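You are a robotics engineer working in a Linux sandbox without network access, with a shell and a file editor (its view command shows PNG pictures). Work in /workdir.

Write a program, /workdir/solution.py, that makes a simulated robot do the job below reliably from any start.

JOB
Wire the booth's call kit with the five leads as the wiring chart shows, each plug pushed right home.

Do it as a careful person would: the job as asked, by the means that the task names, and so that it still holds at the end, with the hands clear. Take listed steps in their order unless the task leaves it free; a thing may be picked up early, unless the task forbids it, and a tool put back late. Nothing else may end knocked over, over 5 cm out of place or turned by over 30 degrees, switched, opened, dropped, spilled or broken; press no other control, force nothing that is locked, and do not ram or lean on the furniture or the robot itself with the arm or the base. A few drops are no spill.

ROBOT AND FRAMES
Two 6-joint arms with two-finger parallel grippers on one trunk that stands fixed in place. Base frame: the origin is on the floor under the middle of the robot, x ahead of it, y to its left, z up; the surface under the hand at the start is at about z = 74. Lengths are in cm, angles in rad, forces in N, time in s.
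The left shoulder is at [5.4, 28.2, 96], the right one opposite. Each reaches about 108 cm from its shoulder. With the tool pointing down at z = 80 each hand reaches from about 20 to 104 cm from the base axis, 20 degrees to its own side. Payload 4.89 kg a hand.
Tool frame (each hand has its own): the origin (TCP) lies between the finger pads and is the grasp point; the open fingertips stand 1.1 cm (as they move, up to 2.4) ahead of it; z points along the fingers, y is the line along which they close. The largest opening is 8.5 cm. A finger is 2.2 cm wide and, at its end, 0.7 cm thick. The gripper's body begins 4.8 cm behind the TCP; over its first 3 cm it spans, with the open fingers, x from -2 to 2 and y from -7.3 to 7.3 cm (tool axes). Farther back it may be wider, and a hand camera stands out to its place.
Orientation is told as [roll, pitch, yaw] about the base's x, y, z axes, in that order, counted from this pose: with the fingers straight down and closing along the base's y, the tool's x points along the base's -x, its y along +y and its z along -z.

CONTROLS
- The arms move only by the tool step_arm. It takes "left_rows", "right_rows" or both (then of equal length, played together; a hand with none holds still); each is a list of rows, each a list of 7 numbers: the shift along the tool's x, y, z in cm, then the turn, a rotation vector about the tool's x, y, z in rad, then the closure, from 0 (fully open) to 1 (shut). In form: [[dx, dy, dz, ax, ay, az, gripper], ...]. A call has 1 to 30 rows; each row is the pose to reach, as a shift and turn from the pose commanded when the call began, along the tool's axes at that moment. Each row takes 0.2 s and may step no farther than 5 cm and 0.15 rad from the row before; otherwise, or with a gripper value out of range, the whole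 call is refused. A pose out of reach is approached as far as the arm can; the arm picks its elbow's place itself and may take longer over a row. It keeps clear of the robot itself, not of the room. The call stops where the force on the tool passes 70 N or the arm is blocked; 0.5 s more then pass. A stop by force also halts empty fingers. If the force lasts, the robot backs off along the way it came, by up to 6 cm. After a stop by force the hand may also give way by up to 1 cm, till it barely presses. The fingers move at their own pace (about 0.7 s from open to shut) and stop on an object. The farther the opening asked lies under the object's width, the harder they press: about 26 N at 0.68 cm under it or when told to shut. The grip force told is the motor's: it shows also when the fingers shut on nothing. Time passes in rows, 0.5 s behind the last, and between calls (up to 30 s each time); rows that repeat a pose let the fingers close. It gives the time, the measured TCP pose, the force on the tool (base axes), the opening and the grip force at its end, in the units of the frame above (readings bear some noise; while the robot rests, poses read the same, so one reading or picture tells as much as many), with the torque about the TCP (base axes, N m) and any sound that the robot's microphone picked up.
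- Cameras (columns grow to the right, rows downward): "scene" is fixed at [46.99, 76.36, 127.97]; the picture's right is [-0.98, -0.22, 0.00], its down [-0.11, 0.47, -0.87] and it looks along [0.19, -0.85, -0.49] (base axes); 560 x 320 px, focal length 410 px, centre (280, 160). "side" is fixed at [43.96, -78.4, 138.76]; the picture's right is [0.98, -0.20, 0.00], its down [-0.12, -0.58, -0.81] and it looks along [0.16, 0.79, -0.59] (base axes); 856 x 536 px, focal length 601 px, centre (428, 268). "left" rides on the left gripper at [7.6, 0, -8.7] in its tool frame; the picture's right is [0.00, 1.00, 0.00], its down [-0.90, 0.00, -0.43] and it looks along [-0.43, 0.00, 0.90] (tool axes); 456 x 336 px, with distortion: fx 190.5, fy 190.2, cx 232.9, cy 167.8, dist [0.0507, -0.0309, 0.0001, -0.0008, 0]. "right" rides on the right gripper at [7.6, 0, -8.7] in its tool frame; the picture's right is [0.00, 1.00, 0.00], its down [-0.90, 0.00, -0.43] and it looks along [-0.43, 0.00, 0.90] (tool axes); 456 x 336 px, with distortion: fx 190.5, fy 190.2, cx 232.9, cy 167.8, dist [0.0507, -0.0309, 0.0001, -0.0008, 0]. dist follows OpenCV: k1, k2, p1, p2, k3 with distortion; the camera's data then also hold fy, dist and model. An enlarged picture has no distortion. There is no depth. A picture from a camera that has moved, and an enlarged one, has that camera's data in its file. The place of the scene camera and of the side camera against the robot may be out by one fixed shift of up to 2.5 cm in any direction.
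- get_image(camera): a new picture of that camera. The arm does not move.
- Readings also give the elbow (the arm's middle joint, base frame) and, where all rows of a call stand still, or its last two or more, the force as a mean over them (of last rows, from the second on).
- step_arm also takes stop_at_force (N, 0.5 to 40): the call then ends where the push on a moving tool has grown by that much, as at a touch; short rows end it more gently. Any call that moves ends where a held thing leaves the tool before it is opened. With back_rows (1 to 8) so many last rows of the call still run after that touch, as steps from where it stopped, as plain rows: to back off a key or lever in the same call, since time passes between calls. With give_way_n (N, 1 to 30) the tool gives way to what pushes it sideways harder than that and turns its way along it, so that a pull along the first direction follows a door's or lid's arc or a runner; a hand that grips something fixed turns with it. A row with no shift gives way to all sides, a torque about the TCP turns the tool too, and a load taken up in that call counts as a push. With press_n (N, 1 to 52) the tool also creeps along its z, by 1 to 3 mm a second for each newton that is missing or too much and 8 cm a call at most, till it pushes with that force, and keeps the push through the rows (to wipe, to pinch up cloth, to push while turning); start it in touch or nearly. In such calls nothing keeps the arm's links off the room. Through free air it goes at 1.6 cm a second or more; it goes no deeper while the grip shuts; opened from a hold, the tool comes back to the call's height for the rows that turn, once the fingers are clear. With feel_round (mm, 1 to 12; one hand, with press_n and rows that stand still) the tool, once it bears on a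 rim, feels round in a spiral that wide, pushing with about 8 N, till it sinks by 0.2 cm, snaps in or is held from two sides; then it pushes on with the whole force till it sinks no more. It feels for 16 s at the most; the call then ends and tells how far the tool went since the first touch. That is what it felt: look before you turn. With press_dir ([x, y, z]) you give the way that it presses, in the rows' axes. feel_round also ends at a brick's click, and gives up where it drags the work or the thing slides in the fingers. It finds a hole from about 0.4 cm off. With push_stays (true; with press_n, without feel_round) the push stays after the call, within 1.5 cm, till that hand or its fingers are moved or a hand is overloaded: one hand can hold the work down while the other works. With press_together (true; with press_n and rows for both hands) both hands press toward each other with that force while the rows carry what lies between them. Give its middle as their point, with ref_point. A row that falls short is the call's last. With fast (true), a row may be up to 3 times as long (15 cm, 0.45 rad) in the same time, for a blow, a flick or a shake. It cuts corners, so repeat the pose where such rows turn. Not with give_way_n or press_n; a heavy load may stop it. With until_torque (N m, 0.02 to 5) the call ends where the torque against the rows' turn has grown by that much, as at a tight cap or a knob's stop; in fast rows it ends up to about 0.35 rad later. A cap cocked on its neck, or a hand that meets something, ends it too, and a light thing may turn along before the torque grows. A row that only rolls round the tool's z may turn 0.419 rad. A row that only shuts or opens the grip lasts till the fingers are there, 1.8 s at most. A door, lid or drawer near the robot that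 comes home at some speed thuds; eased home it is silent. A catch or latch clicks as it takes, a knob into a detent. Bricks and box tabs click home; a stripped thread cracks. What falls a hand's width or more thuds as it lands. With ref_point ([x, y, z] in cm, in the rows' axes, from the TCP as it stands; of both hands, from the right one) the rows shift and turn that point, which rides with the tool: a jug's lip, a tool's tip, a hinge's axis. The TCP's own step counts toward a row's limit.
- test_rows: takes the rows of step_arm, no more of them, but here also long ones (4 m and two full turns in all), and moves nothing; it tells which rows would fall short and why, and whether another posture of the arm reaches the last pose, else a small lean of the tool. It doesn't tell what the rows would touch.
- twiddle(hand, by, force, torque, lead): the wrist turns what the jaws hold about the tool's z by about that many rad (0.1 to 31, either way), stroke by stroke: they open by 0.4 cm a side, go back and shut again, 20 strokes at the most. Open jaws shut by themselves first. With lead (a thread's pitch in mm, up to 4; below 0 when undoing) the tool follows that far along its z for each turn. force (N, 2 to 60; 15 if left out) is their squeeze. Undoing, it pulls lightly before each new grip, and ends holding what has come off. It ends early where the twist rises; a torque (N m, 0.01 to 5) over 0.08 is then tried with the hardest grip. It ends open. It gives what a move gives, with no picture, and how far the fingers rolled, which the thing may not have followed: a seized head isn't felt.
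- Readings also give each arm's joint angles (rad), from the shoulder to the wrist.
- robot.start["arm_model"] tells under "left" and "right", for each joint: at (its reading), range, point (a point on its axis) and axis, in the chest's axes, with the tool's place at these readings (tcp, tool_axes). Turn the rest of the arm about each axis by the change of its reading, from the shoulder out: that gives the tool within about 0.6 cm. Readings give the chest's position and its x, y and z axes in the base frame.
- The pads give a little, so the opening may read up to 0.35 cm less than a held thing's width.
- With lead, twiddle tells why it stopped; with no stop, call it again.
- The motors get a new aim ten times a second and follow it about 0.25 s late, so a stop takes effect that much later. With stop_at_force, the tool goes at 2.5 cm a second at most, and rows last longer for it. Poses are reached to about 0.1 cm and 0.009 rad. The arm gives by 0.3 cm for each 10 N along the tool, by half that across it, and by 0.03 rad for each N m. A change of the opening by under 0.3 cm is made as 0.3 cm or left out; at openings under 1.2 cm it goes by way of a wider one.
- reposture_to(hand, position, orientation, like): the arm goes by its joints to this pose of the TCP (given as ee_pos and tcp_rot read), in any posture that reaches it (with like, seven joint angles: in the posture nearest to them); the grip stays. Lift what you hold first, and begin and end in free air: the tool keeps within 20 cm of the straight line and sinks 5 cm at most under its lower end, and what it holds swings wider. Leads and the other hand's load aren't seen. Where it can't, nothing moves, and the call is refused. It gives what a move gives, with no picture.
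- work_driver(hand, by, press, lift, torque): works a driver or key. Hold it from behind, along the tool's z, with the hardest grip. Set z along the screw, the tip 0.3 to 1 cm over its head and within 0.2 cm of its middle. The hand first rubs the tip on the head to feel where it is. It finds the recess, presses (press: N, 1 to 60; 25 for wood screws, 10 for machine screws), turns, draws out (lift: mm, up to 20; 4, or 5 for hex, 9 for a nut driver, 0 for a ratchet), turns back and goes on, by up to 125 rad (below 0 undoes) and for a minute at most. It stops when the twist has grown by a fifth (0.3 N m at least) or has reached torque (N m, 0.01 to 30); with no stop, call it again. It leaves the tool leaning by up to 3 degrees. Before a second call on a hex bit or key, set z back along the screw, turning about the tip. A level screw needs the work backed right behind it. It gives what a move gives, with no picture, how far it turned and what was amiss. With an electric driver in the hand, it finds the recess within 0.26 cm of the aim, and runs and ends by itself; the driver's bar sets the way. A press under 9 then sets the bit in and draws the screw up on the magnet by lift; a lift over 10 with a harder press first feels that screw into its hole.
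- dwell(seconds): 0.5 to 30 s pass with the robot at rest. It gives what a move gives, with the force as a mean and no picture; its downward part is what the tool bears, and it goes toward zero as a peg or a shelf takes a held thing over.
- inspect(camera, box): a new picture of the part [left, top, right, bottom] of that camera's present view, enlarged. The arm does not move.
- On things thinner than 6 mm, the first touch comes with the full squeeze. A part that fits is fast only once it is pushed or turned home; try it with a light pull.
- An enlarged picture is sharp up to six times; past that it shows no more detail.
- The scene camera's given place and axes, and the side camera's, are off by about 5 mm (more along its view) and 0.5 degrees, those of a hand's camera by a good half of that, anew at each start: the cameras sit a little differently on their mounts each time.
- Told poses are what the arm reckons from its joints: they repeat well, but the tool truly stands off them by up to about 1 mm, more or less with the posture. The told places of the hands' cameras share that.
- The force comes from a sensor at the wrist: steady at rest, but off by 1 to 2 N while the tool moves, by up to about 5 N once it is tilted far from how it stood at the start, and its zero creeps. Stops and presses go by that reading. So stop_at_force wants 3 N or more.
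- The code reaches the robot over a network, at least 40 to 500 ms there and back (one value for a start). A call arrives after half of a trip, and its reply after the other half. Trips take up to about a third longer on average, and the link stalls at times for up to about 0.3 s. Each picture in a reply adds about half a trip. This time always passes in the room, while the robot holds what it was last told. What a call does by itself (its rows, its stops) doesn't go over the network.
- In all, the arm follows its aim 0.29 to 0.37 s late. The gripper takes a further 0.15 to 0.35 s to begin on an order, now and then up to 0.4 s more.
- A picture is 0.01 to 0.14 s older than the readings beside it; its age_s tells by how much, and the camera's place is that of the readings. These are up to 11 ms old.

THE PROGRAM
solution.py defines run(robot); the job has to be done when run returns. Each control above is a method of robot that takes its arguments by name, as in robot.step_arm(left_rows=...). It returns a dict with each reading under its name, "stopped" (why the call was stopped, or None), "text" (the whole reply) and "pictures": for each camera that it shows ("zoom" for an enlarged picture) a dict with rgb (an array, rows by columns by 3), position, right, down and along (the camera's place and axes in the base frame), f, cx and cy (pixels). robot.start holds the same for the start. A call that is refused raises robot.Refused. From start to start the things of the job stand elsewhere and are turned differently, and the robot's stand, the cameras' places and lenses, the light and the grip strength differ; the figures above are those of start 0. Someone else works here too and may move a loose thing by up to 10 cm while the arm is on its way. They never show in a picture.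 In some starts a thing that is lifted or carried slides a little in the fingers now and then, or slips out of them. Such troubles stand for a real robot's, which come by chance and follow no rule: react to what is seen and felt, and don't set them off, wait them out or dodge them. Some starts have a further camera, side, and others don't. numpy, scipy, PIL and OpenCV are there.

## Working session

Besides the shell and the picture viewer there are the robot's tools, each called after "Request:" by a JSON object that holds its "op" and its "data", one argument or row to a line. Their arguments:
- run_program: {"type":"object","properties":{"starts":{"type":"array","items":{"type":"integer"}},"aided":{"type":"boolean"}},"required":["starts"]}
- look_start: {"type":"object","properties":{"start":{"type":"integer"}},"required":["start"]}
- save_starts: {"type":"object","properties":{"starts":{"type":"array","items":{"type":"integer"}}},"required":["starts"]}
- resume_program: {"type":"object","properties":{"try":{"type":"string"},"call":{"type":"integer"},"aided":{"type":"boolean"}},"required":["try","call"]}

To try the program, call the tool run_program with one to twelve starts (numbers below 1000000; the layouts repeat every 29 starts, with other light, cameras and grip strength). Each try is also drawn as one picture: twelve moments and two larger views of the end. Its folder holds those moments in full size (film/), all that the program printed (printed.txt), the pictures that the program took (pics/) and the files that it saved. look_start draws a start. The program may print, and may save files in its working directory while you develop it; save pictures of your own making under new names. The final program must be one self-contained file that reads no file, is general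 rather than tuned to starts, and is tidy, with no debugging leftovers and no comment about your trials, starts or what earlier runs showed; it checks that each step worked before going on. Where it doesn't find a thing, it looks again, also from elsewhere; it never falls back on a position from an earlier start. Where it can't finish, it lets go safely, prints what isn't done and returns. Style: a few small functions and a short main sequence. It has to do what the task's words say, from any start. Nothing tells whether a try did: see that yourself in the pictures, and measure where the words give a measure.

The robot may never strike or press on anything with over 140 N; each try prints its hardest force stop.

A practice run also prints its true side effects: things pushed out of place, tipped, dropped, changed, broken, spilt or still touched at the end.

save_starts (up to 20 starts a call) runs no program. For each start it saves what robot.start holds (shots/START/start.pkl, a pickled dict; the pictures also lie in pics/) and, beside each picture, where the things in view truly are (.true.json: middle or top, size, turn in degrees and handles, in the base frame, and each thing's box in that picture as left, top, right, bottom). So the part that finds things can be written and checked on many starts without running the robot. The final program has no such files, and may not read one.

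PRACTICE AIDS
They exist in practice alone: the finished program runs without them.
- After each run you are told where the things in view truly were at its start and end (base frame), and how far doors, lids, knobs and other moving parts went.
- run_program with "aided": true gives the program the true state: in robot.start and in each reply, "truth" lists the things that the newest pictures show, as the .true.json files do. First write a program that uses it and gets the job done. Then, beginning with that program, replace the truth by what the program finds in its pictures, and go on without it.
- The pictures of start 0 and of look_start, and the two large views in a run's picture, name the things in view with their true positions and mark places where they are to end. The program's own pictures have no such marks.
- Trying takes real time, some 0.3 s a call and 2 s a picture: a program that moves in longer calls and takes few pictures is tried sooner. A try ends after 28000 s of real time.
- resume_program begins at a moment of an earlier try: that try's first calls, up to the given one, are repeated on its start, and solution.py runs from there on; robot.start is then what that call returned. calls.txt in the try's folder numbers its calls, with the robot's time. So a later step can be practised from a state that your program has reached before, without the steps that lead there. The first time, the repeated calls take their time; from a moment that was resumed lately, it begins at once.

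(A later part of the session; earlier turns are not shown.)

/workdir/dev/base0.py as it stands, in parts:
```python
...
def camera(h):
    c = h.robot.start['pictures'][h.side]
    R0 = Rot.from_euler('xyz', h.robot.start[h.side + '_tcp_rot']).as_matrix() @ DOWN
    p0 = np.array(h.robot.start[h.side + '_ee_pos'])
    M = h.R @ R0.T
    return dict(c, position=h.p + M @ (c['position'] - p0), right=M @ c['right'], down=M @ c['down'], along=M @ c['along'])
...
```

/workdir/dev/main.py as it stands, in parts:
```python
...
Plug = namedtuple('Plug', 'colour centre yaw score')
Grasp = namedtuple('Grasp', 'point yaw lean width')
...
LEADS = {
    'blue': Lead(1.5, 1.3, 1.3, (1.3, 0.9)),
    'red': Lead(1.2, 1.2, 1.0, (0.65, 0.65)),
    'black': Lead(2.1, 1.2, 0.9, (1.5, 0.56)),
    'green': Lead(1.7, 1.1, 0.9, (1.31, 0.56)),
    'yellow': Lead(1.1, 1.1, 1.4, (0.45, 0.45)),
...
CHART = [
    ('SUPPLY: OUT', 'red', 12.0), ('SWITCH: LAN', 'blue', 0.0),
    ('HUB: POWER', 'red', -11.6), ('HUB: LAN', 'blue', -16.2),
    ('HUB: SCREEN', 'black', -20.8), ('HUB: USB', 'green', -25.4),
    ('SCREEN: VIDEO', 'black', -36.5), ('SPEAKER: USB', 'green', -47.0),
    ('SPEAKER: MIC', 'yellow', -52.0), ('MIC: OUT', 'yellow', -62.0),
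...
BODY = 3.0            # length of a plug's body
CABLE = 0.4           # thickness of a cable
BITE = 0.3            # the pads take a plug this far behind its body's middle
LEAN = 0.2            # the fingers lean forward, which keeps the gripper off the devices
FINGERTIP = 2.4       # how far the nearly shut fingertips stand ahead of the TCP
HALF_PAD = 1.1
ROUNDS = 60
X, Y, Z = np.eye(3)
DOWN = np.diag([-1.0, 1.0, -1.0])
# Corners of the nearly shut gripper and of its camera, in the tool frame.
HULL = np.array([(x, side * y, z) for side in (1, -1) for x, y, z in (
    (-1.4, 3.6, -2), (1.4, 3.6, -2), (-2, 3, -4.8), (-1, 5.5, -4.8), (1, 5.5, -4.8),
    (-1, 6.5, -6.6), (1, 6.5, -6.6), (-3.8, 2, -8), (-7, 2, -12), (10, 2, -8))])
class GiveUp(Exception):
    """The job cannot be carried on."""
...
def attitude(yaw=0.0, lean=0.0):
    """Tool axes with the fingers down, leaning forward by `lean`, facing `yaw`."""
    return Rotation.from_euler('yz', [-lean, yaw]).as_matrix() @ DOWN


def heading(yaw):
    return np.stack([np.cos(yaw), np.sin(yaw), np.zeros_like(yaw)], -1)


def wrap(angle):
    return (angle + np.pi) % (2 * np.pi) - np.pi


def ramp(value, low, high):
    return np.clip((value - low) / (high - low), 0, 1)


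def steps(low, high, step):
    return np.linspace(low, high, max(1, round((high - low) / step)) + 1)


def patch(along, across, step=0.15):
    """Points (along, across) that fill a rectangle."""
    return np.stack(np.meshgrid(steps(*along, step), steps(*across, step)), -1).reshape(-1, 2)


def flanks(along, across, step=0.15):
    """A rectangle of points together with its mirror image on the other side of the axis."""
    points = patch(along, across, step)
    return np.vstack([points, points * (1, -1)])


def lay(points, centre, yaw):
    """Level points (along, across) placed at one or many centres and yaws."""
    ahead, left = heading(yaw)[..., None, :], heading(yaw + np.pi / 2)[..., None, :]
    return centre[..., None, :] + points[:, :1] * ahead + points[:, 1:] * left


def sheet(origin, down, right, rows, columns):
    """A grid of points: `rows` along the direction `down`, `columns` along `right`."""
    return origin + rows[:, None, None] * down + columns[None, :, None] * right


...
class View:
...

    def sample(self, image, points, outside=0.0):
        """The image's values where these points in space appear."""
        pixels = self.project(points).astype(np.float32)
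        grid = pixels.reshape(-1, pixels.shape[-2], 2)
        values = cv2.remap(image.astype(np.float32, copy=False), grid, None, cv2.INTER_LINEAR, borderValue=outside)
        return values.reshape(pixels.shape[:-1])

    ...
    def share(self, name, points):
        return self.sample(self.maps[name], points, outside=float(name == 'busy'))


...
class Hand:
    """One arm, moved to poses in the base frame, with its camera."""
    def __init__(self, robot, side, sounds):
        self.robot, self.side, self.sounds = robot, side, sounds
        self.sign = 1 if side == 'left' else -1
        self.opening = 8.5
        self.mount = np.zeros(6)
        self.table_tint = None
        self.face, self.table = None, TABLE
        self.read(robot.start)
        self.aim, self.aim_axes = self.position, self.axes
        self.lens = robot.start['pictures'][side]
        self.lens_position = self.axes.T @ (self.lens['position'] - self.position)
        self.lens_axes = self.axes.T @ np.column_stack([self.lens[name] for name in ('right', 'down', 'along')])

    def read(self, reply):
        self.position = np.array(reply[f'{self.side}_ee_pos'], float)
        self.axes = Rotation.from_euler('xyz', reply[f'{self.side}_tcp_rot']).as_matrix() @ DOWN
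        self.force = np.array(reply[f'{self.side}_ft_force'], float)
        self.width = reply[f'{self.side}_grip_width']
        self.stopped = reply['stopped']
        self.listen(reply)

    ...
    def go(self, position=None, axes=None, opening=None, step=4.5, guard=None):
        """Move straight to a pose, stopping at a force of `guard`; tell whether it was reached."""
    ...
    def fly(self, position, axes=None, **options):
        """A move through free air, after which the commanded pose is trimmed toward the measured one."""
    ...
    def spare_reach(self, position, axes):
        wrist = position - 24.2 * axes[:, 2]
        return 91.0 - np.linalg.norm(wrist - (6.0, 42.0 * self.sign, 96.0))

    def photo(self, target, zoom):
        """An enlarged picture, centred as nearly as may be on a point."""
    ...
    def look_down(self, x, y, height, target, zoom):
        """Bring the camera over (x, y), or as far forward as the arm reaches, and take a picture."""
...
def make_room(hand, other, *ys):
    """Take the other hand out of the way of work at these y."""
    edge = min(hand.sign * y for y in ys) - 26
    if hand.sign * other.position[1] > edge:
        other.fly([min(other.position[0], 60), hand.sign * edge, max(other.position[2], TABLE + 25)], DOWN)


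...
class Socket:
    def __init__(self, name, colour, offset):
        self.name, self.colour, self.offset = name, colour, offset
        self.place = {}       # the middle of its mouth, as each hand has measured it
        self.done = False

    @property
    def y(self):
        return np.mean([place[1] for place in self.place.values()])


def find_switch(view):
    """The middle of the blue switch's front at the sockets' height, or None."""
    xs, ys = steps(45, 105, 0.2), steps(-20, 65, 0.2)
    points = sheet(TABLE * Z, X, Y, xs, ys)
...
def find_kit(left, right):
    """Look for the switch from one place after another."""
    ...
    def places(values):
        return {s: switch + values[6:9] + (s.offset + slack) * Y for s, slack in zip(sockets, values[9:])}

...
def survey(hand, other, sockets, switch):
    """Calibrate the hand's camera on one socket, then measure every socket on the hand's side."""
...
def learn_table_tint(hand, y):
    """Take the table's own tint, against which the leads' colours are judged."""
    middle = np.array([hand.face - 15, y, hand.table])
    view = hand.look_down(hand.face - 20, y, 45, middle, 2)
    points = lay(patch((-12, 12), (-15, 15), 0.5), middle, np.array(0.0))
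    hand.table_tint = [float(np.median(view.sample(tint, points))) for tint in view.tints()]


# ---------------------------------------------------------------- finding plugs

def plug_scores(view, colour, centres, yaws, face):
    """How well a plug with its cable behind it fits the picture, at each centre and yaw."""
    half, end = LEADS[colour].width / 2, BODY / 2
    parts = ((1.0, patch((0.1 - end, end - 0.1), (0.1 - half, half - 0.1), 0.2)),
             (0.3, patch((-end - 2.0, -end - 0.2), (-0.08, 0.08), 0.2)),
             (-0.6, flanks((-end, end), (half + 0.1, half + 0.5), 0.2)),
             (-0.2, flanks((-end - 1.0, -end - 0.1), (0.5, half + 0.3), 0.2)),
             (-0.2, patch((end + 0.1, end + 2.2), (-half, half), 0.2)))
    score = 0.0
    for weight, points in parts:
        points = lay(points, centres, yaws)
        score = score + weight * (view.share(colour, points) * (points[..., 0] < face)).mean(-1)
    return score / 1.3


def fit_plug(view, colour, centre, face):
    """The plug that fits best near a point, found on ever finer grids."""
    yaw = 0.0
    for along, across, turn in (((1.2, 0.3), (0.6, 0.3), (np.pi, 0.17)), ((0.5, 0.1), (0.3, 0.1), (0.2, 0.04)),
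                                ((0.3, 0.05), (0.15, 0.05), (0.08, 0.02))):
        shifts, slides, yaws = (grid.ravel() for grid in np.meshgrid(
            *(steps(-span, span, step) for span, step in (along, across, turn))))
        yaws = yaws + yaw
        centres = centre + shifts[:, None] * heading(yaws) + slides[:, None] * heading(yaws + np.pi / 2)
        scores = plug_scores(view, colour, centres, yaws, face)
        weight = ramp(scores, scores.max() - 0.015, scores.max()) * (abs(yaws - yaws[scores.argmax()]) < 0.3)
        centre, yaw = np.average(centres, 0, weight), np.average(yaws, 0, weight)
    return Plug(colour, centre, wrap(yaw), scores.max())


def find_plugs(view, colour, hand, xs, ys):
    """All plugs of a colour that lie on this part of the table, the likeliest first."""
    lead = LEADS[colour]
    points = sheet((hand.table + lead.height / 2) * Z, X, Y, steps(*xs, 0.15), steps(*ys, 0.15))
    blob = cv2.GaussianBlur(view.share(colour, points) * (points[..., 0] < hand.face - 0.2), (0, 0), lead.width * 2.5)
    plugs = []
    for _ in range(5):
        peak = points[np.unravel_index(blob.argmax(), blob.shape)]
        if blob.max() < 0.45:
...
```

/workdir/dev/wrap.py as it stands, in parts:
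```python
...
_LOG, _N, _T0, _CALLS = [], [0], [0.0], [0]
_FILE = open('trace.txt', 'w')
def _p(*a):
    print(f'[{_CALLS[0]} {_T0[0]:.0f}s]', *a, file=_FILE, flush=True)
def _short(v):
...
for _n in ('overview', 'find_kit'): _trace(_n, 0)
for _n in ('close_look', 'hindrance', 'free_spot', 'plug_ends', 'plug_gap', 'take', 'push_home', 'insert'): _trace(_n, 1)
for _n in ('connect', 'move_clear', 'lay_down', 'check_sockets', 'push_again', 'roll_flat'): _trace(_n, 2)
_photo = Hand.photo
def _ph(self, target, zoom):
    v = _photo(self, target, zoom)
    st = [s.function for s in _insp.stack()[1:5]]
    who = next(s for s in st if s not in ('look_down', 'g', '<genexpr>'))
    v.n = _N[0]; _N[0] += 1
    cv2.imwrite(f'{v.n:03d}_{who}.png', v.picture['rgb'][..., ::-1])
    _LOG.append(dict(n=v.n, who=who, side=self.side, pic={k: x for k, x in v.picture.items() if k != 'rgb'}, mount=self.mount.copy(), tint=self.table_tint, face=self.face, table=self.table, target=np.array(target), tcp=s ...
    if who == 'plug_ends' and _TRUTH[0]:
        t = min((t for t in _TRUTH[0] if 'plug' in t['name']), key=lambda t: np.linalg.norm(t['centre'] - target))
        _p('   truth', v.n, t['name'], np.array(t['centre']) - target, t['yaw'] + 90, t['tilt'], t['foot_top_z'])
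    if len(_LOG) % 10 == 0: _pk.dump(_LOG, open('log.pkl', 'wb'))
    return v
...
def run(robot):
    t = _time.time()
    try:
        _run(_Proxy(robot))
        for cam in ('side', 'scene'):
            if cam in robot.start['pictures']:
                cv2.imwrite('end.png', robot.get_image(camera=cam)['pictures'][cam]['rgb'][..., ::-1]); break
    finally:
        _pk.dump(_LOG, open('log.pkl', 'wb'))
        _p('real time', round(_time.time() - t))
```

```bash
cd /workdir && cp dev/main.py dev/main_v1.py && python - <<'E'
s=open('dev/main.py').read()
head=s[:s.index('# ---------------------------------------------------------------- finding plugs')]
head=head.replace("""        self.table_tint = None
""","""        self.table_tint = None
        self.top_view = None
""")
head=head.replace("""        self.done = False
""","""        self.done = False     # its plug has snapped in and is still there
""")
tail='''# ---------------------------------------------------------------- finding plugs

def plug_scores(view, colour, centres, yaws, face):
    """How well a plug with its cable behind it fits the picture, at each centre and yaw."""
    half, end = LEADS[colour].width / 2, BODY / 2
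    parts = ((1.0, patch((0.1 - end, end - 0.1), (0.1 - half, half - 0.1), 0.2)),
             (0.3, patch((-end - 2.0, -end - 0.2), (-0.08, 0.08), 0.2)),
             (-0.6, flanks((-end, end), (half + 0.1, half + 0.5), 0.2)),
             (-0.2, flanks((-end - 1.0, -end - 0.1), (0.5, half + 0.3), 0.2)),
             (-0.2, patch((end + 0.1, end + 2.2), (-half, half), 0.2)))
    score = 0.0
    for weight, points in parts:
        points = lay(points, centres, yaws)
        score = score + weight * (view.share(colour, points) * (points[..., 0] < face)).mean(-1)
    return score / 1.3


def fit_plug(view, colour, centre, face, grids=SEARCH_GRIDS):
    """The plug that fits best near a point, found on ever finer grids."""
    yaw = 0.0
    for grid in grids:
        shifts, slides, yaws = (axis.ravel() for axis in np.meshgrid(*(steps(-span, span, step) for span, step in grid)))
        yaws = yaws + yaw
        centres = centre + shifts[:, None] * heading(yaws) + slides[:, None] * heading(yaws + np.pi / 2)
        scores = plug_scores(view, colour, centres, yaws, face)
        weight = ramp(scores, scores.max() - 0.015, scores.max()) * (abs(yaws - yaws[scores.argmax()]) < 0.3)
        centre, yaw = np.average(centres, 0, weight), np.average(yaws, 0, weight)
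    return Plug(colour, centre, wrap(yaw), scores.max())


def find_plugs(view, colour, hand, sockets, xs, ys):
    """All loose plugs of a colour that lie on this part of the table, the likeliest first."""
    lead = LEADS[colour]
    points = sheet((hand.table + lead.height / 2) * Z, X, Y, steps(*xs, 0.15), steps(*ys, 0.15))
    blob = cv2.GaussianBlur(view.share(colour, points) * (points[..., 0] < hand.face - 0.2), (0, 0), lead.width * 2.5)
    plugged = [view.behind(s.middle - BODY / 2 * X, points[0, 0, 2]) for s in sockets if s.colour == colour]
    plugs = []
    for _ in range(6):
        peak = points[np.unravel_index(blob.argmax(), blob.shape)]
        if blob.max() < 0.45:
            break
        plug = fit_plug(view, colour, peak, hand.face - 0.2)
        for centre in (peak, plug.centre):
            blob[np.linalg.norm(points - centre, axis=-1) < 1.8] = 0
        if plug.score > 0.5 and all(abs(plug.centre - other).max() > 1.6 or abs(plug.centre - other)[1] > 0.7 for other in plugged):
            plugs.append(plug)
    return distinct(plugs)


def distinct(plugs):
    kept = []
    for plug in sorted(plugs, key=lambda plug: -plug.score):
        if all(other.colour != plug.colour or np.linalg.norm(other.centre - plug.centre) > 1.5 for other in kept):
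            kept.append(plug)
    return kept


def overview(hands, sockets, attempt):
    """The loose plugs, each with how hemmed in it is; later attempts look from other places."""
    wanted = Counter(s.colour for s in sockets if not s.done)
    middle = (sockets[0].y + sockets[-1].y) / 2
    back, aside, height = ((20, 24, 45), (14, 32, 34), (24, 14, 34), (28, 24, 40))[attempt % 4]
    crowding = {}
    for hand, other in (hands, hands[::-1]):
        y = middle + hand.sign * aside
        make_room(hand, other, y)
        view = hand.top_view = hand.look_down(hand.face - back, y, height, np.array([hand.face - 15, y, hand.table]), 1.8)
        ys = max(y - 30, sockets[-1].y - 8), min(y + 30, sockets[0].y + 8)
        for colour in wanted:
            for plug in find_plugs(view, colour, hand, sockets, (hand.face - 31, hand.face - 0.5), ys):
                crowding[id(plug)] = plug, hindrance(view, plug_grasp(plug), colour, hand, sockets)
    plugs = distinct([plug for plug, _ in crowding.values()])
    return [crowding[id(plug)] for colour, count in wanted.items()
            for plug in [plug for plug in plugs if plug.colour == colour][:count]]


def close_look(hand, plug, sockets):
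    """The plug seen again from right above it, and that picture."""
    x, y, _ = plug.centre
    aside = 6 * hand.sign if x > hand.face - 4 else 0
    view = hand.look_down(min(x - 2, hand.face - 7), y + aside, 30, plug.centre - 2.5 * heading(plug.yaw), 2.5)
    seen = find_plugs(view, plug.colour, hand, sockets, (x - 3, min(x + 3, hand.face - 0.5)), (y - 3, y + 3))
    return min(seen, key=lambda other: np.linalg.norm(other.centre - plug.centre), default=None), view


def plug_in_socket(hand, socket):
    """The plug that sticks in the socket, or None; seen from aside, one on the table below doesn't count."""
    centre = socket.place[hand.side] - BODY / 2 * X
    view = hand.look_down(hand.face - 5, socket.y + 9 * hand.sign, 30, centre, 3)
    plug = fit_plug(view, socket.colour, centre - 0.3 * X, hand.face - 0.1, [((0.6, 0.05), (0.15, 0.05), (0.12, 0.04))])
    return plug if plug.score > 0.5 else None


# ---------------------------------------------------------------- grasps

def plug_grasp(plug):
    """The grasp with which a plug can be pushed into its socket."""
    return Grasp(plug.centre - BITE * heading(plug.yaw), plug.yaw, LEAN, LEADS[plug.colour].width)


def grasp_pose(grasp, level):
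    """The tool's pose with the fingertips down at this level, either side of the grasp's point."""
    axes = attitude(grasp.yaw, grasp.lean)
    tip = np.array([*grasp.point[:2], level + HALF_PAD * np.sin(grasp.lean)])
    return tip - FINGERTIP * axes[:, 2], axes


def hindrance(view, grasp, colour, hand, sockets):
    """Above 1 where the gripper would meet the kit, else the share of other things under the fingers."""
    position, axes = grasp_pose(grasp, hand.table)
    hull = position + HULL @ axes.T
    intrusion = max(hull[:, 0] - hand.face + np.where(hull[:, 2] < hand.table + 11.5, 0.2, -2.0))
    for socket in sockets:
        if socket.done:
            gap = np.hypot(max(0, hand.face - 5 - grasp.point[0]), socket.y - grasp.point[1])
            intrusion = max(intrusion, 3.2 + grasp.width / 2 - gap)
    if intrusion > 0:
        return 1 + intrusion
    half, length = grasp.width / 2, (-HALF_PAD - 0.15, HALF_PAD + 0.15)
    beside = view.share('busy', lay(flanks(length, (half + 0.3, half + 1.15), 0.1), grasp.point, grasp.yaw))
    spine = lay(patch((-1.5, 2.0), (-0.1, 0.1), 0.1), grasp.point, grasp.yaw)
    across = sum(view.share(name, spine) for name in LEADS if name not in (colour, 'black'))
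    return beside.mean() + 0.5 * across.mean()


def trace_cable(view, plug):
    """Points and forward headings along the plug's cable, a centimetre apart."""
    point, yaw = plug.centre - (BODY / 2 + 1) * heading(plug.yaw), plug.yaw
    point[2] -= 0.2
    turns = steps(-0.4, 0.4, 0.04)
    core, sides = patch((-2.0, -0.2), (-0.1, 0.1), 0.1), flanks((-2.0, -0.2), (0.3, 0.4), 0.1)
    for _ in range(10):
        fit = [view.share(plug.colour, lay(part, point, yaw + turns)).mean(-1) for part in (core, sides)]
        best = np.argmax(fit[0] - 0.5 * fit[1] - 0.2 * abs(turns))
        if fit[0][best] < 0.3:
            return
        yaw = yaw + turns[best]
        point = point - heading(yaw)
        yield point, wrap(yaw)


def spare_grasps(view, plug):
    """Other places, on the body and along the cable, by which a plug can be moved."""
    for back in (0.3, 1.2, 2.0):
        yield Grasp(plug.centre - back * heading(plug.yaw), plug.yaw, 0.0, LEADS[plug.colour].width)
    for point, yaw in list(trace_cable(view, plug))[1:]:
        yield Grasp(point, yaw, 0.0, CABLE)


def take(hand, grasp, level):
    """Come down over the grasp and shut; tell whether the fingers got down to the level and hold something."""
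    position, axes = grasp_pose(grasp, level)
    if not hand.fly(position + 7 * Z, axes, opening=grasp.width + 0.8):
        return False
    hand.fly(position + 4.5 * Z)
    hand.go(position + 1.2 * Z, step=0.5, guard=5)
    if not hand.stopped:
        hand.go(position + (0.1 if grasp.lean else 0.02) * Z, step=0.2, guard=3.5)
    if hand.position[2] > position[2] + (0.3 if grasp.lean else 0.55):
        return False
    hand.go(opening=0.0)
    return hand.width > 0.15


def let_go(hand):
    """Open a little and rise clear of the table and the kit."""
    if hand.opening == 0:
        hand.go(opening=max(hand.width, 1.0) + 0.8)
    hand.go(hand.position + (-0.3, 0, 3), step=1.0)
    hand.fly([min(hand.position[0], hand.face - 5), hand.position[1], max(hand.position[2], hand.table + 20)], opening=4.0)


def free_spot(hands, colour, near):
    """Where, close to `near`, a plug can be laid down with room for the fingers."""
    face, table = hands[0].face, hands[0].table
    spots = sheet((table + 0.3) * Z, X, Y, steps(face - 24, face - 10, 1), steps(-9, 9, 1) + near[1]).reshape(-1, 3)
    room = lay(patch((-3.5, 3.5), (-2.6, 2.6), 0.25), spots, np.zeros(len(spots)))
    clutter = np.min([hand.top_view.share('busy', room) - 0.7 * hand.top_view.share(colour, room) for hand in hands], 0)
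    return spots[np.argmin(clutter.mean(-1) + 0.002 * np.linalg.norm(spots - near, axis=1))]


def lay_down(hand, grasp):
    """Bring what the hand holds over the grasp's place and set it on the table."""
    position, axes = grasp_pose(grasp, hand.table)
    hand.go(position + (1, 0, 6), axes, step=0.8, guard=6)
    hand.go([hand.position[0] - 1, hand.position[1], position[2] + 0.2], step=0.5, guard=4)


def move_clear(hand, plug, view, spot, sockets):
    """Draw a hemmed-in plug back from under what crosses it and lay it down at a free spot."""
    options = []
    for grasp in spare_grasps(view, plug):
        turned = grasp if abs(grasp.yaw) < 2.0 else grasp._replace(yaw=wrap(grasp.yaw + np.pi))
        reach = np.linalg.norm(grasp.point - plug.centre)
        options.append((hindrance(view, turned, plug.colour, hand, sockets) + 0.004 * reach, reach, grasp, turned))
    cost, reach, grasp, turned = min(options, key=lambda option: option[0])
    if cost < 1 and take(hand, turned, hand.table):
        hand.go(hand.position - (reach + 3) * heading(grasp.yaw) + 1.5 * Z, step=0.5, guard=6)
        hand.go(hand.position + 4.5 * Z, step=0.5, guard=6)
        yaw = np.clip(turned.yaw - grasp.yaw, -1.6, 1.6)
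        lay_down(hand, turned._replace(point=spot - reach * heading(yaw - turned.yaw + grasp.yaw), yaw=yaw))


# ---------------------------------------------------------------- plugging in

def plug_ends(hand, colour, seat):
    """The fingers' midline, and where along its axis the held plug's body is seen to begin and end."""
    lead = LEADS[colour]
    centre = hand.position + hand.axes @ seat
    ahead, left = hand.axes @ attitude(0, LEAN).T @ X, hand.axes[:, 1]
    view = hand.photo(centre, 4)
    grey = view.sample(view.light.mean(2), sheet(centre, ahead, left, steps(-2, 1, 0.05), steps(-2.5, 2.5, 0.02)))
    mirror = sum(np.convolve(row, -row, 'same') for row in np.clip(np.diff(grey), -0.05, 0.05))
    midline = (mirror[85:166].argmax() - 40) * 0.01
    along = steps(-4, 4, 0.02)
    across = midline + steps(0.05 - lead.width / 2, lead.width / 2 - 0.05, 0.02)
    body = np.flatnonzero(view.share(colour, sheet(centre, ahead, left, along, across)).mean(1) > 0.8)
    return midline, along[body[[0, -1]]] if len(body) > 20 else None


def push_home(hand, home, mouth, rest):
    """Push an entered plug a little harder each time, rocking it at last; tell whether it snapped."""
    snaps = hand.sounds['snap']
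    line = np.array([home[0], hand.aim[1], hand.aim[2]])
    rocks = iter((0.05, -0.05, 0.1, -0.1))
    beyond, rock = -0.15, 0.0
    while hand.sounds['snap'] == snaps and hand.width > 0.5 and hand.position[0] < home[0] + 0.4:
        if rest[0] - hand.force[0] < 19 and beyond < 1.0:
            beyond += 0.15
        elif (rock := next(rocks, None)) is None:
            break
        turn = attitude(0, LEAN + rock) @ attitude(0, LEAN).T
        if not hand.go(mouth + turn @ (line - mouth) + beyond * X, attitude(0, LEAN + rock), step=0.15) and hand.stopped:
            break
    hand.go([hand.position[0] - 0.05, hand.aim[1], hand.aim[2]], step=0.3)
    return hand.sounds['snap'] > snaps


def pull_out(hand):
    hand.go(hand.position - 2.5 * X, attitude(0, LEAN), step=0.3, guard=25)


def insert(hand, home, mouth, nose):
    """Feel for the socket's mouth with the nose, then push the plug home."""
    axes = attitude(0, LEAN)
    hand.go(home - (nose + 0.6) * X, axes, step=0.5, guard=8)
    if hand.stopped:
        return False
    for left, up in ((0, 0), (0, 0.2), (0, -0.2), (0.18, 0), (-0.18, 0), (0, 0.4), (0, -0.4)):
        line = home + (0, left, up)
        hand.fly(line - (nose + 0.6) * X, axes, step=0.6)
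        rest = hand.force
        hand.go(line - 0.2 * X, axes, step=0.12, guard=8)
        if hand.width < 0.5:
            return False
        if hand.position[0] > home[0] - nose + 0.27:
            return push_home(hand, home, mouth, rest)
        hand.go(hand.position - 0.5 * X, step=0.3)
    return False


def connect(hand, plug, socket, spot):
    """Pick a plug up and push it home in the socket, or else lay it down at the spot."""
    lead, axes, mouth = LEADS[plug.colour], attitude(0, LEAN), socket.place[hand.side]
    if not take(hand, plug_grasp(plug), hand.table) or abs(hand.width - lead.width) > 0.17:
        return False
    seat = hand.axes.T @ (plug.centre - hand.position) * (1, 0, 1)
    home = mouth - BODY / 2 * X - axes @ seat
    hand.go([min(hand.position[0], hand.face - 6), hand.position[1], home[2] + 2.5], step=0.5, guard=6)
    carried = hand.width > 0.5 and hand.go(home + (-9, 0, 2.5), axes, step=0.8, guard=6)
    if carried:
        midline, ends = plug_ends(hand, plug.colour, seat)
        if insert(hand, home - midline * Y, mouth, lead.nose):
            return True
        pull_out(hand)
    if hand.width > 0.5:
        lay_down(hand, plug_grasp(plug._replace(centre=spot, yaw=0.0)))
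    return False


def push_again(hand, plug, socket, spot):
    """Take a plug that sticks in its socket unlatched and push it home, or else lay it down at the spot."""
    lead, mouth = LEADS[plug.colour], socket.place[hand.side]
    plug = plug._replace(centre=np.array([plug.centre[0], *mouth[1:]]), yaw=0.0)
    if not take(hand, plug_grasp(plug), mouth[2] - lead.height / 2):
        return False
    if push_home(hand, hand.position + (mouth[0] - BODY / 2 - plug.centre[0]) * X, mouth, hand.force):
        return True
    pull_out(hand)
    lay_down(hand, plug_grasp(plug._replace(centre=spot)))
    return False


# ---------------------------------------------------------------- the job

def socket_for(plug, plugs, sockets):
    """The left plug of a lead goes to its left socket, so that the cable isn't twisted."""
    free = [s for s in sockets if s.colour == plug.colour and not s.done]
    mates = [other for other in plugs if other.colour == plug.colour and other is not plug]
    if mates:
        return free[0] if plug.centre[1] > mates[0].centre[1] else free[-1]
    return min(free, key=lambda s: abs(s.y - plug.centre[1]))


def hand_for(hands, socket, point):
    """The hand that reaches both the point and the socket best; the other one makes room for it."""
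    def spare(hand):
        if hand.side not in socket.place:
            return -np.inf
        return min(hand.spare_reach(place, attitude(0, LEAN)) for place in (point, socket.middle))
    hand, other = sorted(hands, key=spare, reverse=True)
    make_room(hand, other, point[1], socket.y)
    return hand


def check_sockets(hands, sockets):
    """Look at these sockets, note which are empty and finish what sticks in one unlatched."""
    for socket in sockets:
        hand = hand_for(hands, socket, socket.middle)
        plug = plug_in_socket(hand, socket)
        if plug is None:
            socket.done = False
        elif not socket.done or plug.centre[0] < hand.face - BODY / 2 - 0.35:
            socket.done = push_again(hand, plug, socket, free_spot(hands, socket.colour, socket.middle - 12 * X))
            let_go(hand)


def work_on_next_plug(hands, sockets, seen, setbacks):
    """Plug in the freest plug nearest to the kit, or else move a hemmed-in one into the open."""
    plug, _ = min(seen, key=lambda item: 30 * (item[1] > 0.04) + 8 * setbacks[item[0].colour] - item[0].centre[0])
    socket = socket_for(plug, [other for other, _ in seen], sockets)
    hand = hand_for(hands, socket, plug.centre)
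    setbacks[socket.colour] += 1
    plug, view = close_look(hand, plug, sockets)
    if plug is None:
        return
    if hindrance(view, plug_grasp(plug), plug.colour, hand, sockets) > 0.03 or abs(plug.yaw) > 1.9:
        move_clear(hand, plug, view, free_spot(hands, plug.colour, plug.centre - 3 * heading(plug.yaw)), sockets)
        let_go(hand)
        return
    socket.done = connect(hand, plug, socket, free_spot(hands, plug.colour, socket.middle - 12 * X))
    let_go(hand)
    check_sockets(hands, [socket])
    if socket.done:
        setbacks[socket.colour] = 0


def wire(hands, sockets, sounds):
    setbacks, misses = Counter(), 0
    for _ in range(ROUNDS):
        seen = overview(hands, sockets, misses)
        misses = 0 if seen else misses + 1
        if misses > 4:
            raise GiveUp('no more loose plugs were found')
        if seen:
            work_on_next_plug(hands, sockets, seen, setbacks)
        if sounds.pop('pop', 0) or misses == 2 or all(s.done for s in sockets):
            check_sockets(hands, sockets)
        if all(s.done for s in sockets):
            return


def run(robot):
    sounds = Counter()
    hands = left, right = Hand(robot, 'left', sounds), Hand(robot, 'right', sounds)
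    sockets = [Socket(*entry) for entry in CHART]
    try:
        switch = find_kit(left, right)
        for hand, other, y in ((left, right, switch[1]), (right, left, switch[1] - 48)):
            survey(hand, other, sockets, switch)
            learn_table_tint(hand, y)
        wire(hands, sockets, sounds)
    except (GiveUp, robot.Refused) as reason:
        print('Stopped:', reason)
    missing = [f'{s.colour} plug in {s.name}' for s in sockets if not s.done]
    print('Not done: ' + '; '.join(missing) if missing else 'All ten plugs are home.')
'''
head=head.replace("""ROUNDS = 60
""","""ROUNDS = 60
# Ever finer grids for fitting a plug: (span, step) along it, across it and in yaw.
SEARCH_GRIDS = (((1.2, 0.3), (0.6, 0.3), (np.pi, 0.17)), ((0.5, 0.1), (0.3, 0.1), (0.2, 0.04)),
                ((0.3, 0.05), (0.15, 0.05), (0.08, 0.02)))
""")
head=head.replace("""    @property
    def y(self):
        return np.mean([place[1] for place in self.place.values()])
""","""    @property
    def middle(self):
        return np.mean(list(self.place.values()), axis=0)

    @property
    def y(self):
        return self.middle[1]
""")
head=head.replace("""    def sample(self, image, points""","""    def behind(self, point, level):
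        \"\"\"The place at this level that the point hides from the camera.\"\"\"
        ray = point - self.position
        return point + ray * (level - point[2]) / ray[2]

    def sample(self, image, points""")
open('dev/main.py','w').write(head+tail)
w=open('dev/wrap.py').read()
w=w.replace("'plug_ends', 'plug_gap',","'plug_ends', 'plug_in_socket',").replace("'lay_down', 'check_sockets', ","'lay_down', ")
w=w.replace("def _p(*a):\n    print(f'[{_CALLS[0]} {_T0[0]:.0f}s]', *a, file=_FILE, flush=True)","def _p(*a):\n    print(f'[{_CALLS[0]} {_T0[0]:.0f}s]', *a, file=_FILE, flush=True)")
w=w.replace("""        _p('   truth', v.n, t['name'], np.array(t['centre']) - target,""","""        _p('   truth', v.n, t['name'], np.array(t['centre']) - target + (0.5 - LEADS[t['name'].split()[0]].nose / 2) * X,""")
w=w.replace("""        for cam in ('side', 'scene'):
            if cam in robot.start['pictures']:
                cv2.imwrite('end.png', robot.get_image(camera=cam)['pictures'][cam]['rgb'][..., ::-1]); break
""","")
open('dev/wrap.py','w').write(w)
E
cat dev/main.py dev/wrap.py > solution.py; python -m pyflakes solution.py 2>/dev/null || python -c "import ast;ast.parse(open('solution.py').read())"
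```

```text
(no output)
```

Request:
{"op": "run_program", "data": {
  "starts": [1,3,4,5,6,7,8,9],
  "aided": true
}}

```text
start 1: the program ran to its end; ended at 552 s after 349 calls; force stops 1, the hardest at 79 N; side effects: none; picture: runs/011_start1/film.png
truly, at the start (base frame, cm): blue lead middle [55.2, 13.0, 74.4]; blue plug middle [63.6, 22.9, 74.6], turned -61.0 degrees; blue plug middle [68.0, 14.5, 74.6], turned -63.0 degrees; red lead middle [52.4, 33.5, 74.3]; red plug middle [60.6, 43.4, 74.6], turned -62.0 degrees; red plug middle [65.2, 34.9, 74.6], turned -62.0 degrees; black lead middle [54.6, 4.4, 74.3]; black plug middle [66.5, 8.4, 74.6], turned -94.0 degrees; black plug middle [66.4, -0.8, 74.6], turned -94.0 degrees; green lead middle [48.6, -15.2, 74.3]; green plug middle [57.6, -8.6, 74.5], turned -62.0 degrees; green plug middle [62.1, -17.1, 74.5], turned -62.0 degrees; yellow lead middle [42.8, -24.2, 74.2]; yellow plug middle [55.7, -22.2, 74.5], turned -103.0 degrees; yellow plug middle [53.5, -31.5, 74.5], turned -103.0 degrees; tap bonnet middle [78.0, -51.0, 76.3], turned -90.0 degrees
truly, at the end (base frame, cm): blue lead middle [59.1, 18.9, 75.9]; blue plug middle [70.1, 29.0, 78.0], turned -89.0 degrees; blue plug middle [70.1, 12.8, 78.0], turned -90.0 degrees; red lead middle [59.5, 29.1, 76.0]; red plug middle [69.9, 41.0, 78.0], turned -90.0 degrees; red plug middle [69.9, 17.4, 78.0], turned -90.0 degrees; black lead middle [59.4, 3.3, 76.0]; black plug middle [69.8, 8.2, 78.1], turned -92.0 degrees; black plug middle [69.9, -7.4, 78.0], turned -91.0 degrees; green lead middle [59.4, -5.7, 76.0]; green plug middle [69.9, 3.5, 78.0], turned -89.0 degrees; green plug middle [69.8, -17.9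, 78.0], turned -91.0 degrees; yellow lead middle [58.3, -27.7, 75.9]; yellow plug middle [70.2, -23.0, 78.0], turned -90.0 degrees; yellow plug middle [70.1, -33.0, 77.9], turned -90.0 degrees; tap bonnet middle [78.0, -51.0, 76.3], turned -90.0 degrees
All ten plugs are home.

start 3: the program ran to its end; ended at 700 s after 383 calls; force stops 1, the hardest at 79 N; side effects: none; picture: runs/011_start3/film.png
truly, at the start (base frame, cm): blue lead middle [47.7, 8.3, 74.3]; blue plug middle [59.8, 12.9, 74.6], turned -90.0 degrees; blue plug middle [59.7, 3.3, 74.6], turned -90.0 degrees; red lead middle [52.3, 26.8, 74.3]; red plug middle [61.0, 36.1, 74.6], turned -65.0 degrees; red plug middle [65.1, 27.4, 74.6], turned -65.0 degrees; black lead middle [50.7, 1.1, 74.4]; black plug middle [61.4, 8.0, 74.6], turned -80.0 degrees; black plug middle [63.3, -1.5, 74.6], turned -81.0 degrees; green lead middle [51.9, -26.3, 74.3]; green plug middle [62.1, -19.3, 74.5], turned -73.0 degrees; green plug middle [64.9, -28.4, 74.5], turned -73.0 degrees; yellow lead middle [46.6, -37.0, 74.3]; yellow plug middle [57.9, -30.5, 74.5], turned -82.0 degrees; yellow plug middle [59.3, -40.0, 74.5], turned -82.0 degrees
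truly, at the end (base frame, cm): blue lead middle [58.6, 10.2, 75.9]; blue plug middle [70.1, 19.0, 78.0], turned -90.0 degrees; blue plug middle [70.1, 2.8, 78.0], turned -90.0 degrees; red lead middle [59.5, 19.3, 76.0]; red plug middle [70.0, 31.0, 78.0], turned -90.0 degrees; red plug middle [69.9, 7.4, 78.0], turned -90.0 degrees; black lead middle [60.2, -9.7, 77.2]; black plug middle [69.9, -17.5, 78.0], turned -91.0 degrees; black plug middle [69.9, -1.8, 78.0], turned -88.0 degrees; green lead middle [59.2, -16.6, 76.0]; green plug middle [69.9, -6.4, 78.0], turned -90.0 degrees; green plug middle [69.9, -28.0, 78.0], turned -91.0 degrees; yellow lead middle [58.3, -38.2, 76.0]; yellow plug middle [70.2, -33.0, 78.0], turned -90.0 degrees; yellow plug middle [70.1, -43.0, 78.0], turned -90.0 degrees; tap bonnet middle [78.0, -61.0, 76.3], turned -90.0 degrees
All ten plugs are home.

start 4: the program ran to its end; ended at 724 s after 437 calls; force stops 1, the hardest at 78 N; side effects: none; picture: runs/011_start4/film.png
truly, at the start (base frame, cm): blue lead middle [60.0, 14.9, 74.3]; blue plug middle [72.9, 14.5, 74.6], turned -114.0 degrees; blue plug middle [69.1, 5.7, 74.6], turned -114.0 degrees; red lead middle [64.5, 27.7, 74.3]; red plug middle [74.9, 35.1, 74.6], turned -77.0 degrees; red plug middle [77.2, 25.8, 74.6], turned -77.0 degrees; black lead middle [61.3, -8.2, 74.3]; black plug middle [72.2, -1.6, 74.6], turned -81.0 degrees; black plug middle [73.7, -11.1, 74.6], turned -81.0 degrees; green lead middle [53.6, -20.1, 74.2]; green plug middle [65.6, -15.5, 74.5], turned -91.0 degrees; green plug middle [65.4, -25.1, 74.5], turned -91.0 degrees; yellow lead middle [56.6, -36.1, 74.3]; yellow plug middle [69.2, -33.2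, 74.5], turned -99.0 degrees; yellow plug middle [67.8, -42.7, 74.5], turned -99.0 degrees
truly, at the end (base frame, cm): blue lead middle [68.7, 11.0, 75.9]; blue plug middle [80.1, 19.0, 78.0], turned -90.0 degrees; blue plug middle [80.1, 2.8, 78.0], turned -90.0 degrees; red lead middle [69.5, 18.9, 76.1]; red plug middle [80.0, 31.0, 78.0], turned -90.0 degrees; red plug middle [79.9, 7.4, 78.0], turned -91.0 degrees; black lead middle [68.6, -9.7, 76.0]; black plug middle [79.9, -1.8, 78.0], turned -90.0 degrees; black plug middle [79.8, -17.5, 78.0], turned -90.0 degrees; green lead middle [69.2, -17.1, 76.0]; green plug middle [79.9, -6.4, 78.0], turned -90.0 degrees; green plug middle [79.8, -28.0, 78.0], turned -90.0 degrees; yellow lead middle [68.3, -37.8, 76.0]; yellow plug middle [80.2, -33.0, 78.0], turned -90.0 degrees; yellow plug middle [80.1, -43.0, 78.0], turned -90.0 degrees; tap bonnet middle [88.0, -61.0, 76.3], turned -90.0 degrees
All ten plugs are home.

start 5: the program ran to its end; ended at 985 s after 656 calls; force stops 1, the hardest at 70 N; side effects: none; picture: runs/011_start5/film.png
truly, at the start (base frame, cm): blue lead middle [40.1, 5.1, 74.3]; blue plug middle [52.5, 8.8, 74.6], turned -95.0 degrees; blue plug middle [51.6, -0.8, 74.6], turned -95.0 degrees; red lead middle [43.2, 24.6, 74.3]; red plug middle [53.7, 31.9, 74.6], turned -77.0 degrees; red plug middle [55.8, 22.6, 74.6], turned -77.0 degrees; black lead middle [54.4, -5.7, 74.6]; black plug middle [64.0, 2.1, 74.6], turned -72.0 degrees; black plug middle [67.1, -7.0, 74.6], turned -72.0 degrees; green lead middle [48.1, -19.7, 74.3]; green plug middle [59.8, -14.8, 74.5], turned -89.0 degrees; green plug middle [60.0, -24.4, 74.5], turned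 -89.0 degrees; yellow lead middle [33.2, -24.9, 73.8]; yellow plug middle [44.8, -19.1, 74.6], turned -85.0 degrees; yellow plug middle [45.6, -28.7, 74.5], turned -85.0 degrees; tap bonnet middle [73.0, -56.0, 76.3], turned -90.0 degrees
truly, at the end (base frame, cm): blue lead middle [53.8, 16.8, 76.0]; blue plug middle [65.0, 24.0, 78.0], turned -89.0 degrees; blue plug middle [65.1, 7.8, 78.0], turned -90.0 degrees; red lead middle [54.5, 24.2, 76.0]; red plug middle [64.9, 36.0, 78.1], turned -90.0 degrees; red plug middle [64.9, 12.4, 78.0], turned -90.0 degrees; black lead middle [54.3, -5.6, 74.4]; black plug middle [64.0, 2.1, 74.6], turned -72.0 degrees; black plug middle [67.1, -7.0, 74.6], turned -72.0 degrees; green lead middle [54.1, -12.6, 76.0]; green plug middle [64.9, -1.6, 78.0], turned -86.0 degrees; green plug middle [64.9, -23.0, 78.0], turned -90.0 degrees; yellow lead middle [53.3, -33.3, 76.0]; yellow plug middle [65.1, -28.0, 78.0], turned -90.0 degrees; yellow plug middle [65.2, -38.0, 78.0], turned -90.0 degrees; wiring chart middle [92.8, 16.7, 87.3], turned -91.0 degrees
Not done: black plug in HUB: SCREEN; black plug in SCREEN: VIDEO

start 6: the program ran to its end; ended at 563 s after 370 calls; force stops 1, the hardest at 106 N; side effects: none; picture: runs/011_start6/film.png
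truly, at the start (base frame, cm): blue lead middle [61.7, 12.8, 74.3]; blue plug middle [74.3, 15.7, 74.6], turned -99.0 degrees; blue plug middle [72.8, 6.2, 74.6], turned -99.0 degrees; red lead middle [62.8, 37.0, 74.2]; red plug middle [75.4, 34.9, 74.6], turned -122.0 degrees; red plug middle [70.4, 26.7, 74.6], turned -121.0 degrees; black lead middle [58.2, -7.7, 74.3]; black plug middle [68.3, 0.1, 74.6], turned -74.0 degrees; black plug middle [70.9, -9.2, 74.6], turned -74.0 degrees; green lead middle [62.1, -23.1, 74.3]; green plug middle [72.7, -16.0, 74.5], turned -78.0 degrees; green plug middle [74.7, -25.4, 74.5], turned -78.0 degrees; yellow lead middle [52.9, -32.1, 74.3]; yellow plug middle [61.7, -22.6, 74.6], turned -65.0 degrees; yellow plug middle [65.9, -31.3, 74.5], turned -65.0 degrees
truly, at the end (base frame, cm): blue lead middle [68.6, 11.0, 76.0]; blue plug middle [80.1, 19.0, 78.0], turned -90.0 degrees; blue plug middle [80.1, 2.8, 78.0], turned -90.0 degrees; red lead middle [69.5, 19.3, 76.2]; red plug middle [79.9, 31.0, 78.0], turned -90.0 degrees; red plug middle [79.9, 7.4, 78.0], turned -90.0 degrees; black lead middle [68.6, -9.5, 76.0]; black plug middle [79.9, -1.8, 78.0], turned -90.0 degrees; black plug middle [79.9, -17.5, 78.0], turned -90.0 degrees; green lead middle [69.1, -17.8, 76.2]; green plug middle [79.8, -6.5, 78.0], turned -86.0 degrees; green plug middle [79.9, -27.9, 78.0], turned -93.0 degrees; yellow lead middle [68.3, -38.3, 76.0]; yellow plug middle [80.2, -33.0, 78.0], turned -90.0 degrees; yellow plug middle [80.2, -43.0, 78.0], turned -90.0 degrees; tap bonnet middle [88.0, -61.0, 76.3], turned -90.0 degrees
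All ten plugs are home.

start 7: the program ran to its end; ended at 787 s after 496 calls; force stops 2, the hardest at 79 N; side effects: none; picture: runs/011_start7/film.png
truly, at the start (base frame, cm): blue lead middle [50.8, 4.5, 74.4]; blue plug middle [62.9, 9.3, 74.7], turned -89.0 degrees; blue plug middle [62.8, -0.3, 74.6], turned -90.0 degrees; red lead middle [59.3, 5.9, 74.3]; red plug middle [68.9, 14.3, 74.6], turned -71.0 degrees; red plug middle [72.1, 5.3, 74.6], turned -71.0 degrees; black lead middle [61.2, -10.4, 74.3]; black plug middle [73.3, -6.9, 74.6], turned -91.0 degrees; black plug middle [72.7, -16.2, 74.6], turned -98.0 degrees; green lead middle [57.0, -20.6, 74.3]; green plug middle [69.5, -22.3, 74.5], turned -119.0 degrees; green plug middle [65.0, -30.5, 74.5], turned -120.0 degrees; yellow lead middle [64.9, -45.6, 74.3]; yellow plug middle [77.7, -43.2, 74.5], turned -101.0 degrees; yellow plug middle [75.8, -52.6, 74.5], turned -101.0 degrees
truly, at the end (base frame, cm): blue lead middle [63.6, 5.8, 76.0]; blue plug middle [75.1, 14.0, 78.0], turned -90.0 degrees; blue plug middle [75.1, -2.2, 78.0], turned -90.0 degrees; red lead middle [64.6, 14.1, 75.9]; red plug middle [75.0, 26.0, 78.0], turned -90.0 degrees; red plug middle [75.0, 2.4, 78.0], turned -90.0 degrees; black lead middle [63.6, -14.5, 76.0]; black plug middle [74.9, -6.8, 78.0], turned -90.0 degrees; black plug middle [74.9, -22.5, 78.0], turned -91.0 degrees; green lead middle [64.2, -22.2, 75.9]; green plug middle [74.9, -11.4, 78.0], turned -90.0 degrees; green plug middle [74.8, -33.0, 78.0], turned -90.0 degrees; yellow lead middle [63.4, -42.8, 75.9]; yellow plug middle [75.2, -38.0, 78.0], turned -90.0 degrees; yellow plug middle [75.2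, -48.0, 78.0], turned -90.0 degrees; tap bonnet middle [83.0, -66.0, 76.3], turned -90.0 degrees
All ten plugs are home.

start 8: the program ran to its end; ended at 793 s after 481 calls; force stops 1, the hardest at 76 N; side effects: none; picture: runs/011_start8/film.png
truly, at the start (base frame, cm): blue lead middle [57.9, 6.4, 74.4]; blue plug middle [68.5, 13.9, 74.6], turned -76.0 degrees; blue plug middle [70.8, 4.6, 74.6], turned -76.0 degrees; red lead middle [48.8, 29.4, 74.3]; red plug middle [61.6, 29.7, 74.6], turned -111.0 degrees; red plug middle [58.2, 20.7, 74.6], turned -111.0 degrees; black lead middle [61.6, 3.4, 74.3]; black plug middle [73.2, 8.9, 74.6], turned -87.0 degrees; black plug middle [73.7, -0.7, 74.6], turned -87.0 degrees; green lead middle [53.6, -13.4, 74.3]; green plug middle [63.2, -5.0, 74.5], turned -71.0 degrees; green plug middle [66.3, -14.1, 74.5], turned -71.0 degrees; yellow lead middle [49.4, -29.3, 74.3]; yellow plug middle [59.8, -21.4, 74.5], turned -75.0 degrees; yellow plug middle [62.4, -30.7, 74.5], turned -75.0 degrees; tap bonnet middle [83.0, -51.0, 76.3], turned -90.0 degrees
truly, at the end (base frame, cm): blue lead middle [65.0, 18.6, 79.2]; blue plug middle [75.0, 28.9, 78.1], turned -87.0 degrees; blue plug middle [75.1, 12.8, 78.0], turned -90.0 degrees; red lead middle [64.6, 29.3, 75.9]; red plug middle [75.0, 41.0, 78.0], turned -90.0 degrees; red plug middle [74.9, 17.4, 78.0], turned -90.0 degrees; black lead middle [63.7, 2.3, 76.0]; black plug middle [74.8, 8.4, 78.0], turned -95.0 degrees; black plug middle [74.8, -7.3, 78.0], turned -96.0 degrees; green lead middle [64.2, -7.3, 76.0]; green plug middle [74.9, 3.6, 78.0], turned -90.0 degrees; green plug middle [74.9, -18.0, 78.0],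 turned -91.0 degrees; yellow lead middle [63.3, -28.2, 76.0]; yellow plug middle [75.2, -23.0, 78.0], turned -90.0 degrees; yellow plug middle [75.2, -33.0, 78.0], turned -90.0 degrees; tap bonnet middle [83.0, -51.0, 76.3], turned -90.0 degrees
All ten plugs are home.

start 9: the program ran to its end; ended at 722 s after 600 calls; force stops 0; side effects: none; picture: runs/011_start9/film.png
truly, at the start (base frame, cm): blue lead middle [59.2, 13.2, 74.3]; blue plug middle [71.3, 17.7, 74.6], turned -92.0 degrees; blue plug middle [71.1, 8.1, 74.6], turned -92.0 degrees; red lead middle [64.5, 30.5, 74.3]; red plug middle [77.3, 30.8, 74.6], turned -110.0 degrees; red plug middle [74.0, 21.8, 74.6], turned -110.0 degrees; black lead middle [61.7, -2.3, 74.3]; black plug middle [71.7, 0.0, 74.6], turned -80.0 degrees; black plug middle [73.5, -9.4, 74.6], turned -80.0 degrees; green lead middle [53.2, -4.8, 74.3]; green plug middle [65.0, -0.1, 74.5], turned -91.0 degrees; green plug middle [64.9, -9.7, 74.5], turned -91.0 degrees; yellow lead middle [56.8, -30.3, 74.3]; yellow plug middle [69.8, -31.3, 74.5], turned -116.0 degrees; yellow plug middle [65.5, -39.9, 74.5], turned -116.0 degrees
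truly, at the end (base frame, cm): blue lead middle [63.7, 16.3, 75.9]; blue plug middle [75.1, 24.0, 78.0], turned -90.0 degrees; blue plug middle [75.2, 7.8, 78.0], turned -90.0 degrees; red lead middle [64.4, 20.6, 75.2]; red plug middle [76.7, 30.1, 74.6], turned -74.0 degrees; red plug middle [74.9, 12.4, 77.9], turned -90.0 degrees; black lead middle [64.7, -1.3, 75.9]; black plug middle [74.8, 3.2, 78.0], turned -88.0 degrees; black plug middle [74.9, -12.5, 78.0], turned -91.0 degrees; green lead middle [64.3, -12.0, 75.9]; green plug middle [74.9, -1.4, 78.0], turned -90.0 degrees; green plug middle [74.9, -23.0, 78.0], turned -90.0 degrees; yellow lead middle [63.3, -32.8, 76.0]; yellow plug middle [75.1, -28.0, 78.0], turned -90.0 degrees; yellow plug middle [75.2, -38.0, 78.0], turned -90.0 degrees; wiring chart middle [101.1, 15.1, 87.3], turned -90.0 degrees
Not done: red plug in SUPPLY: OUT
```

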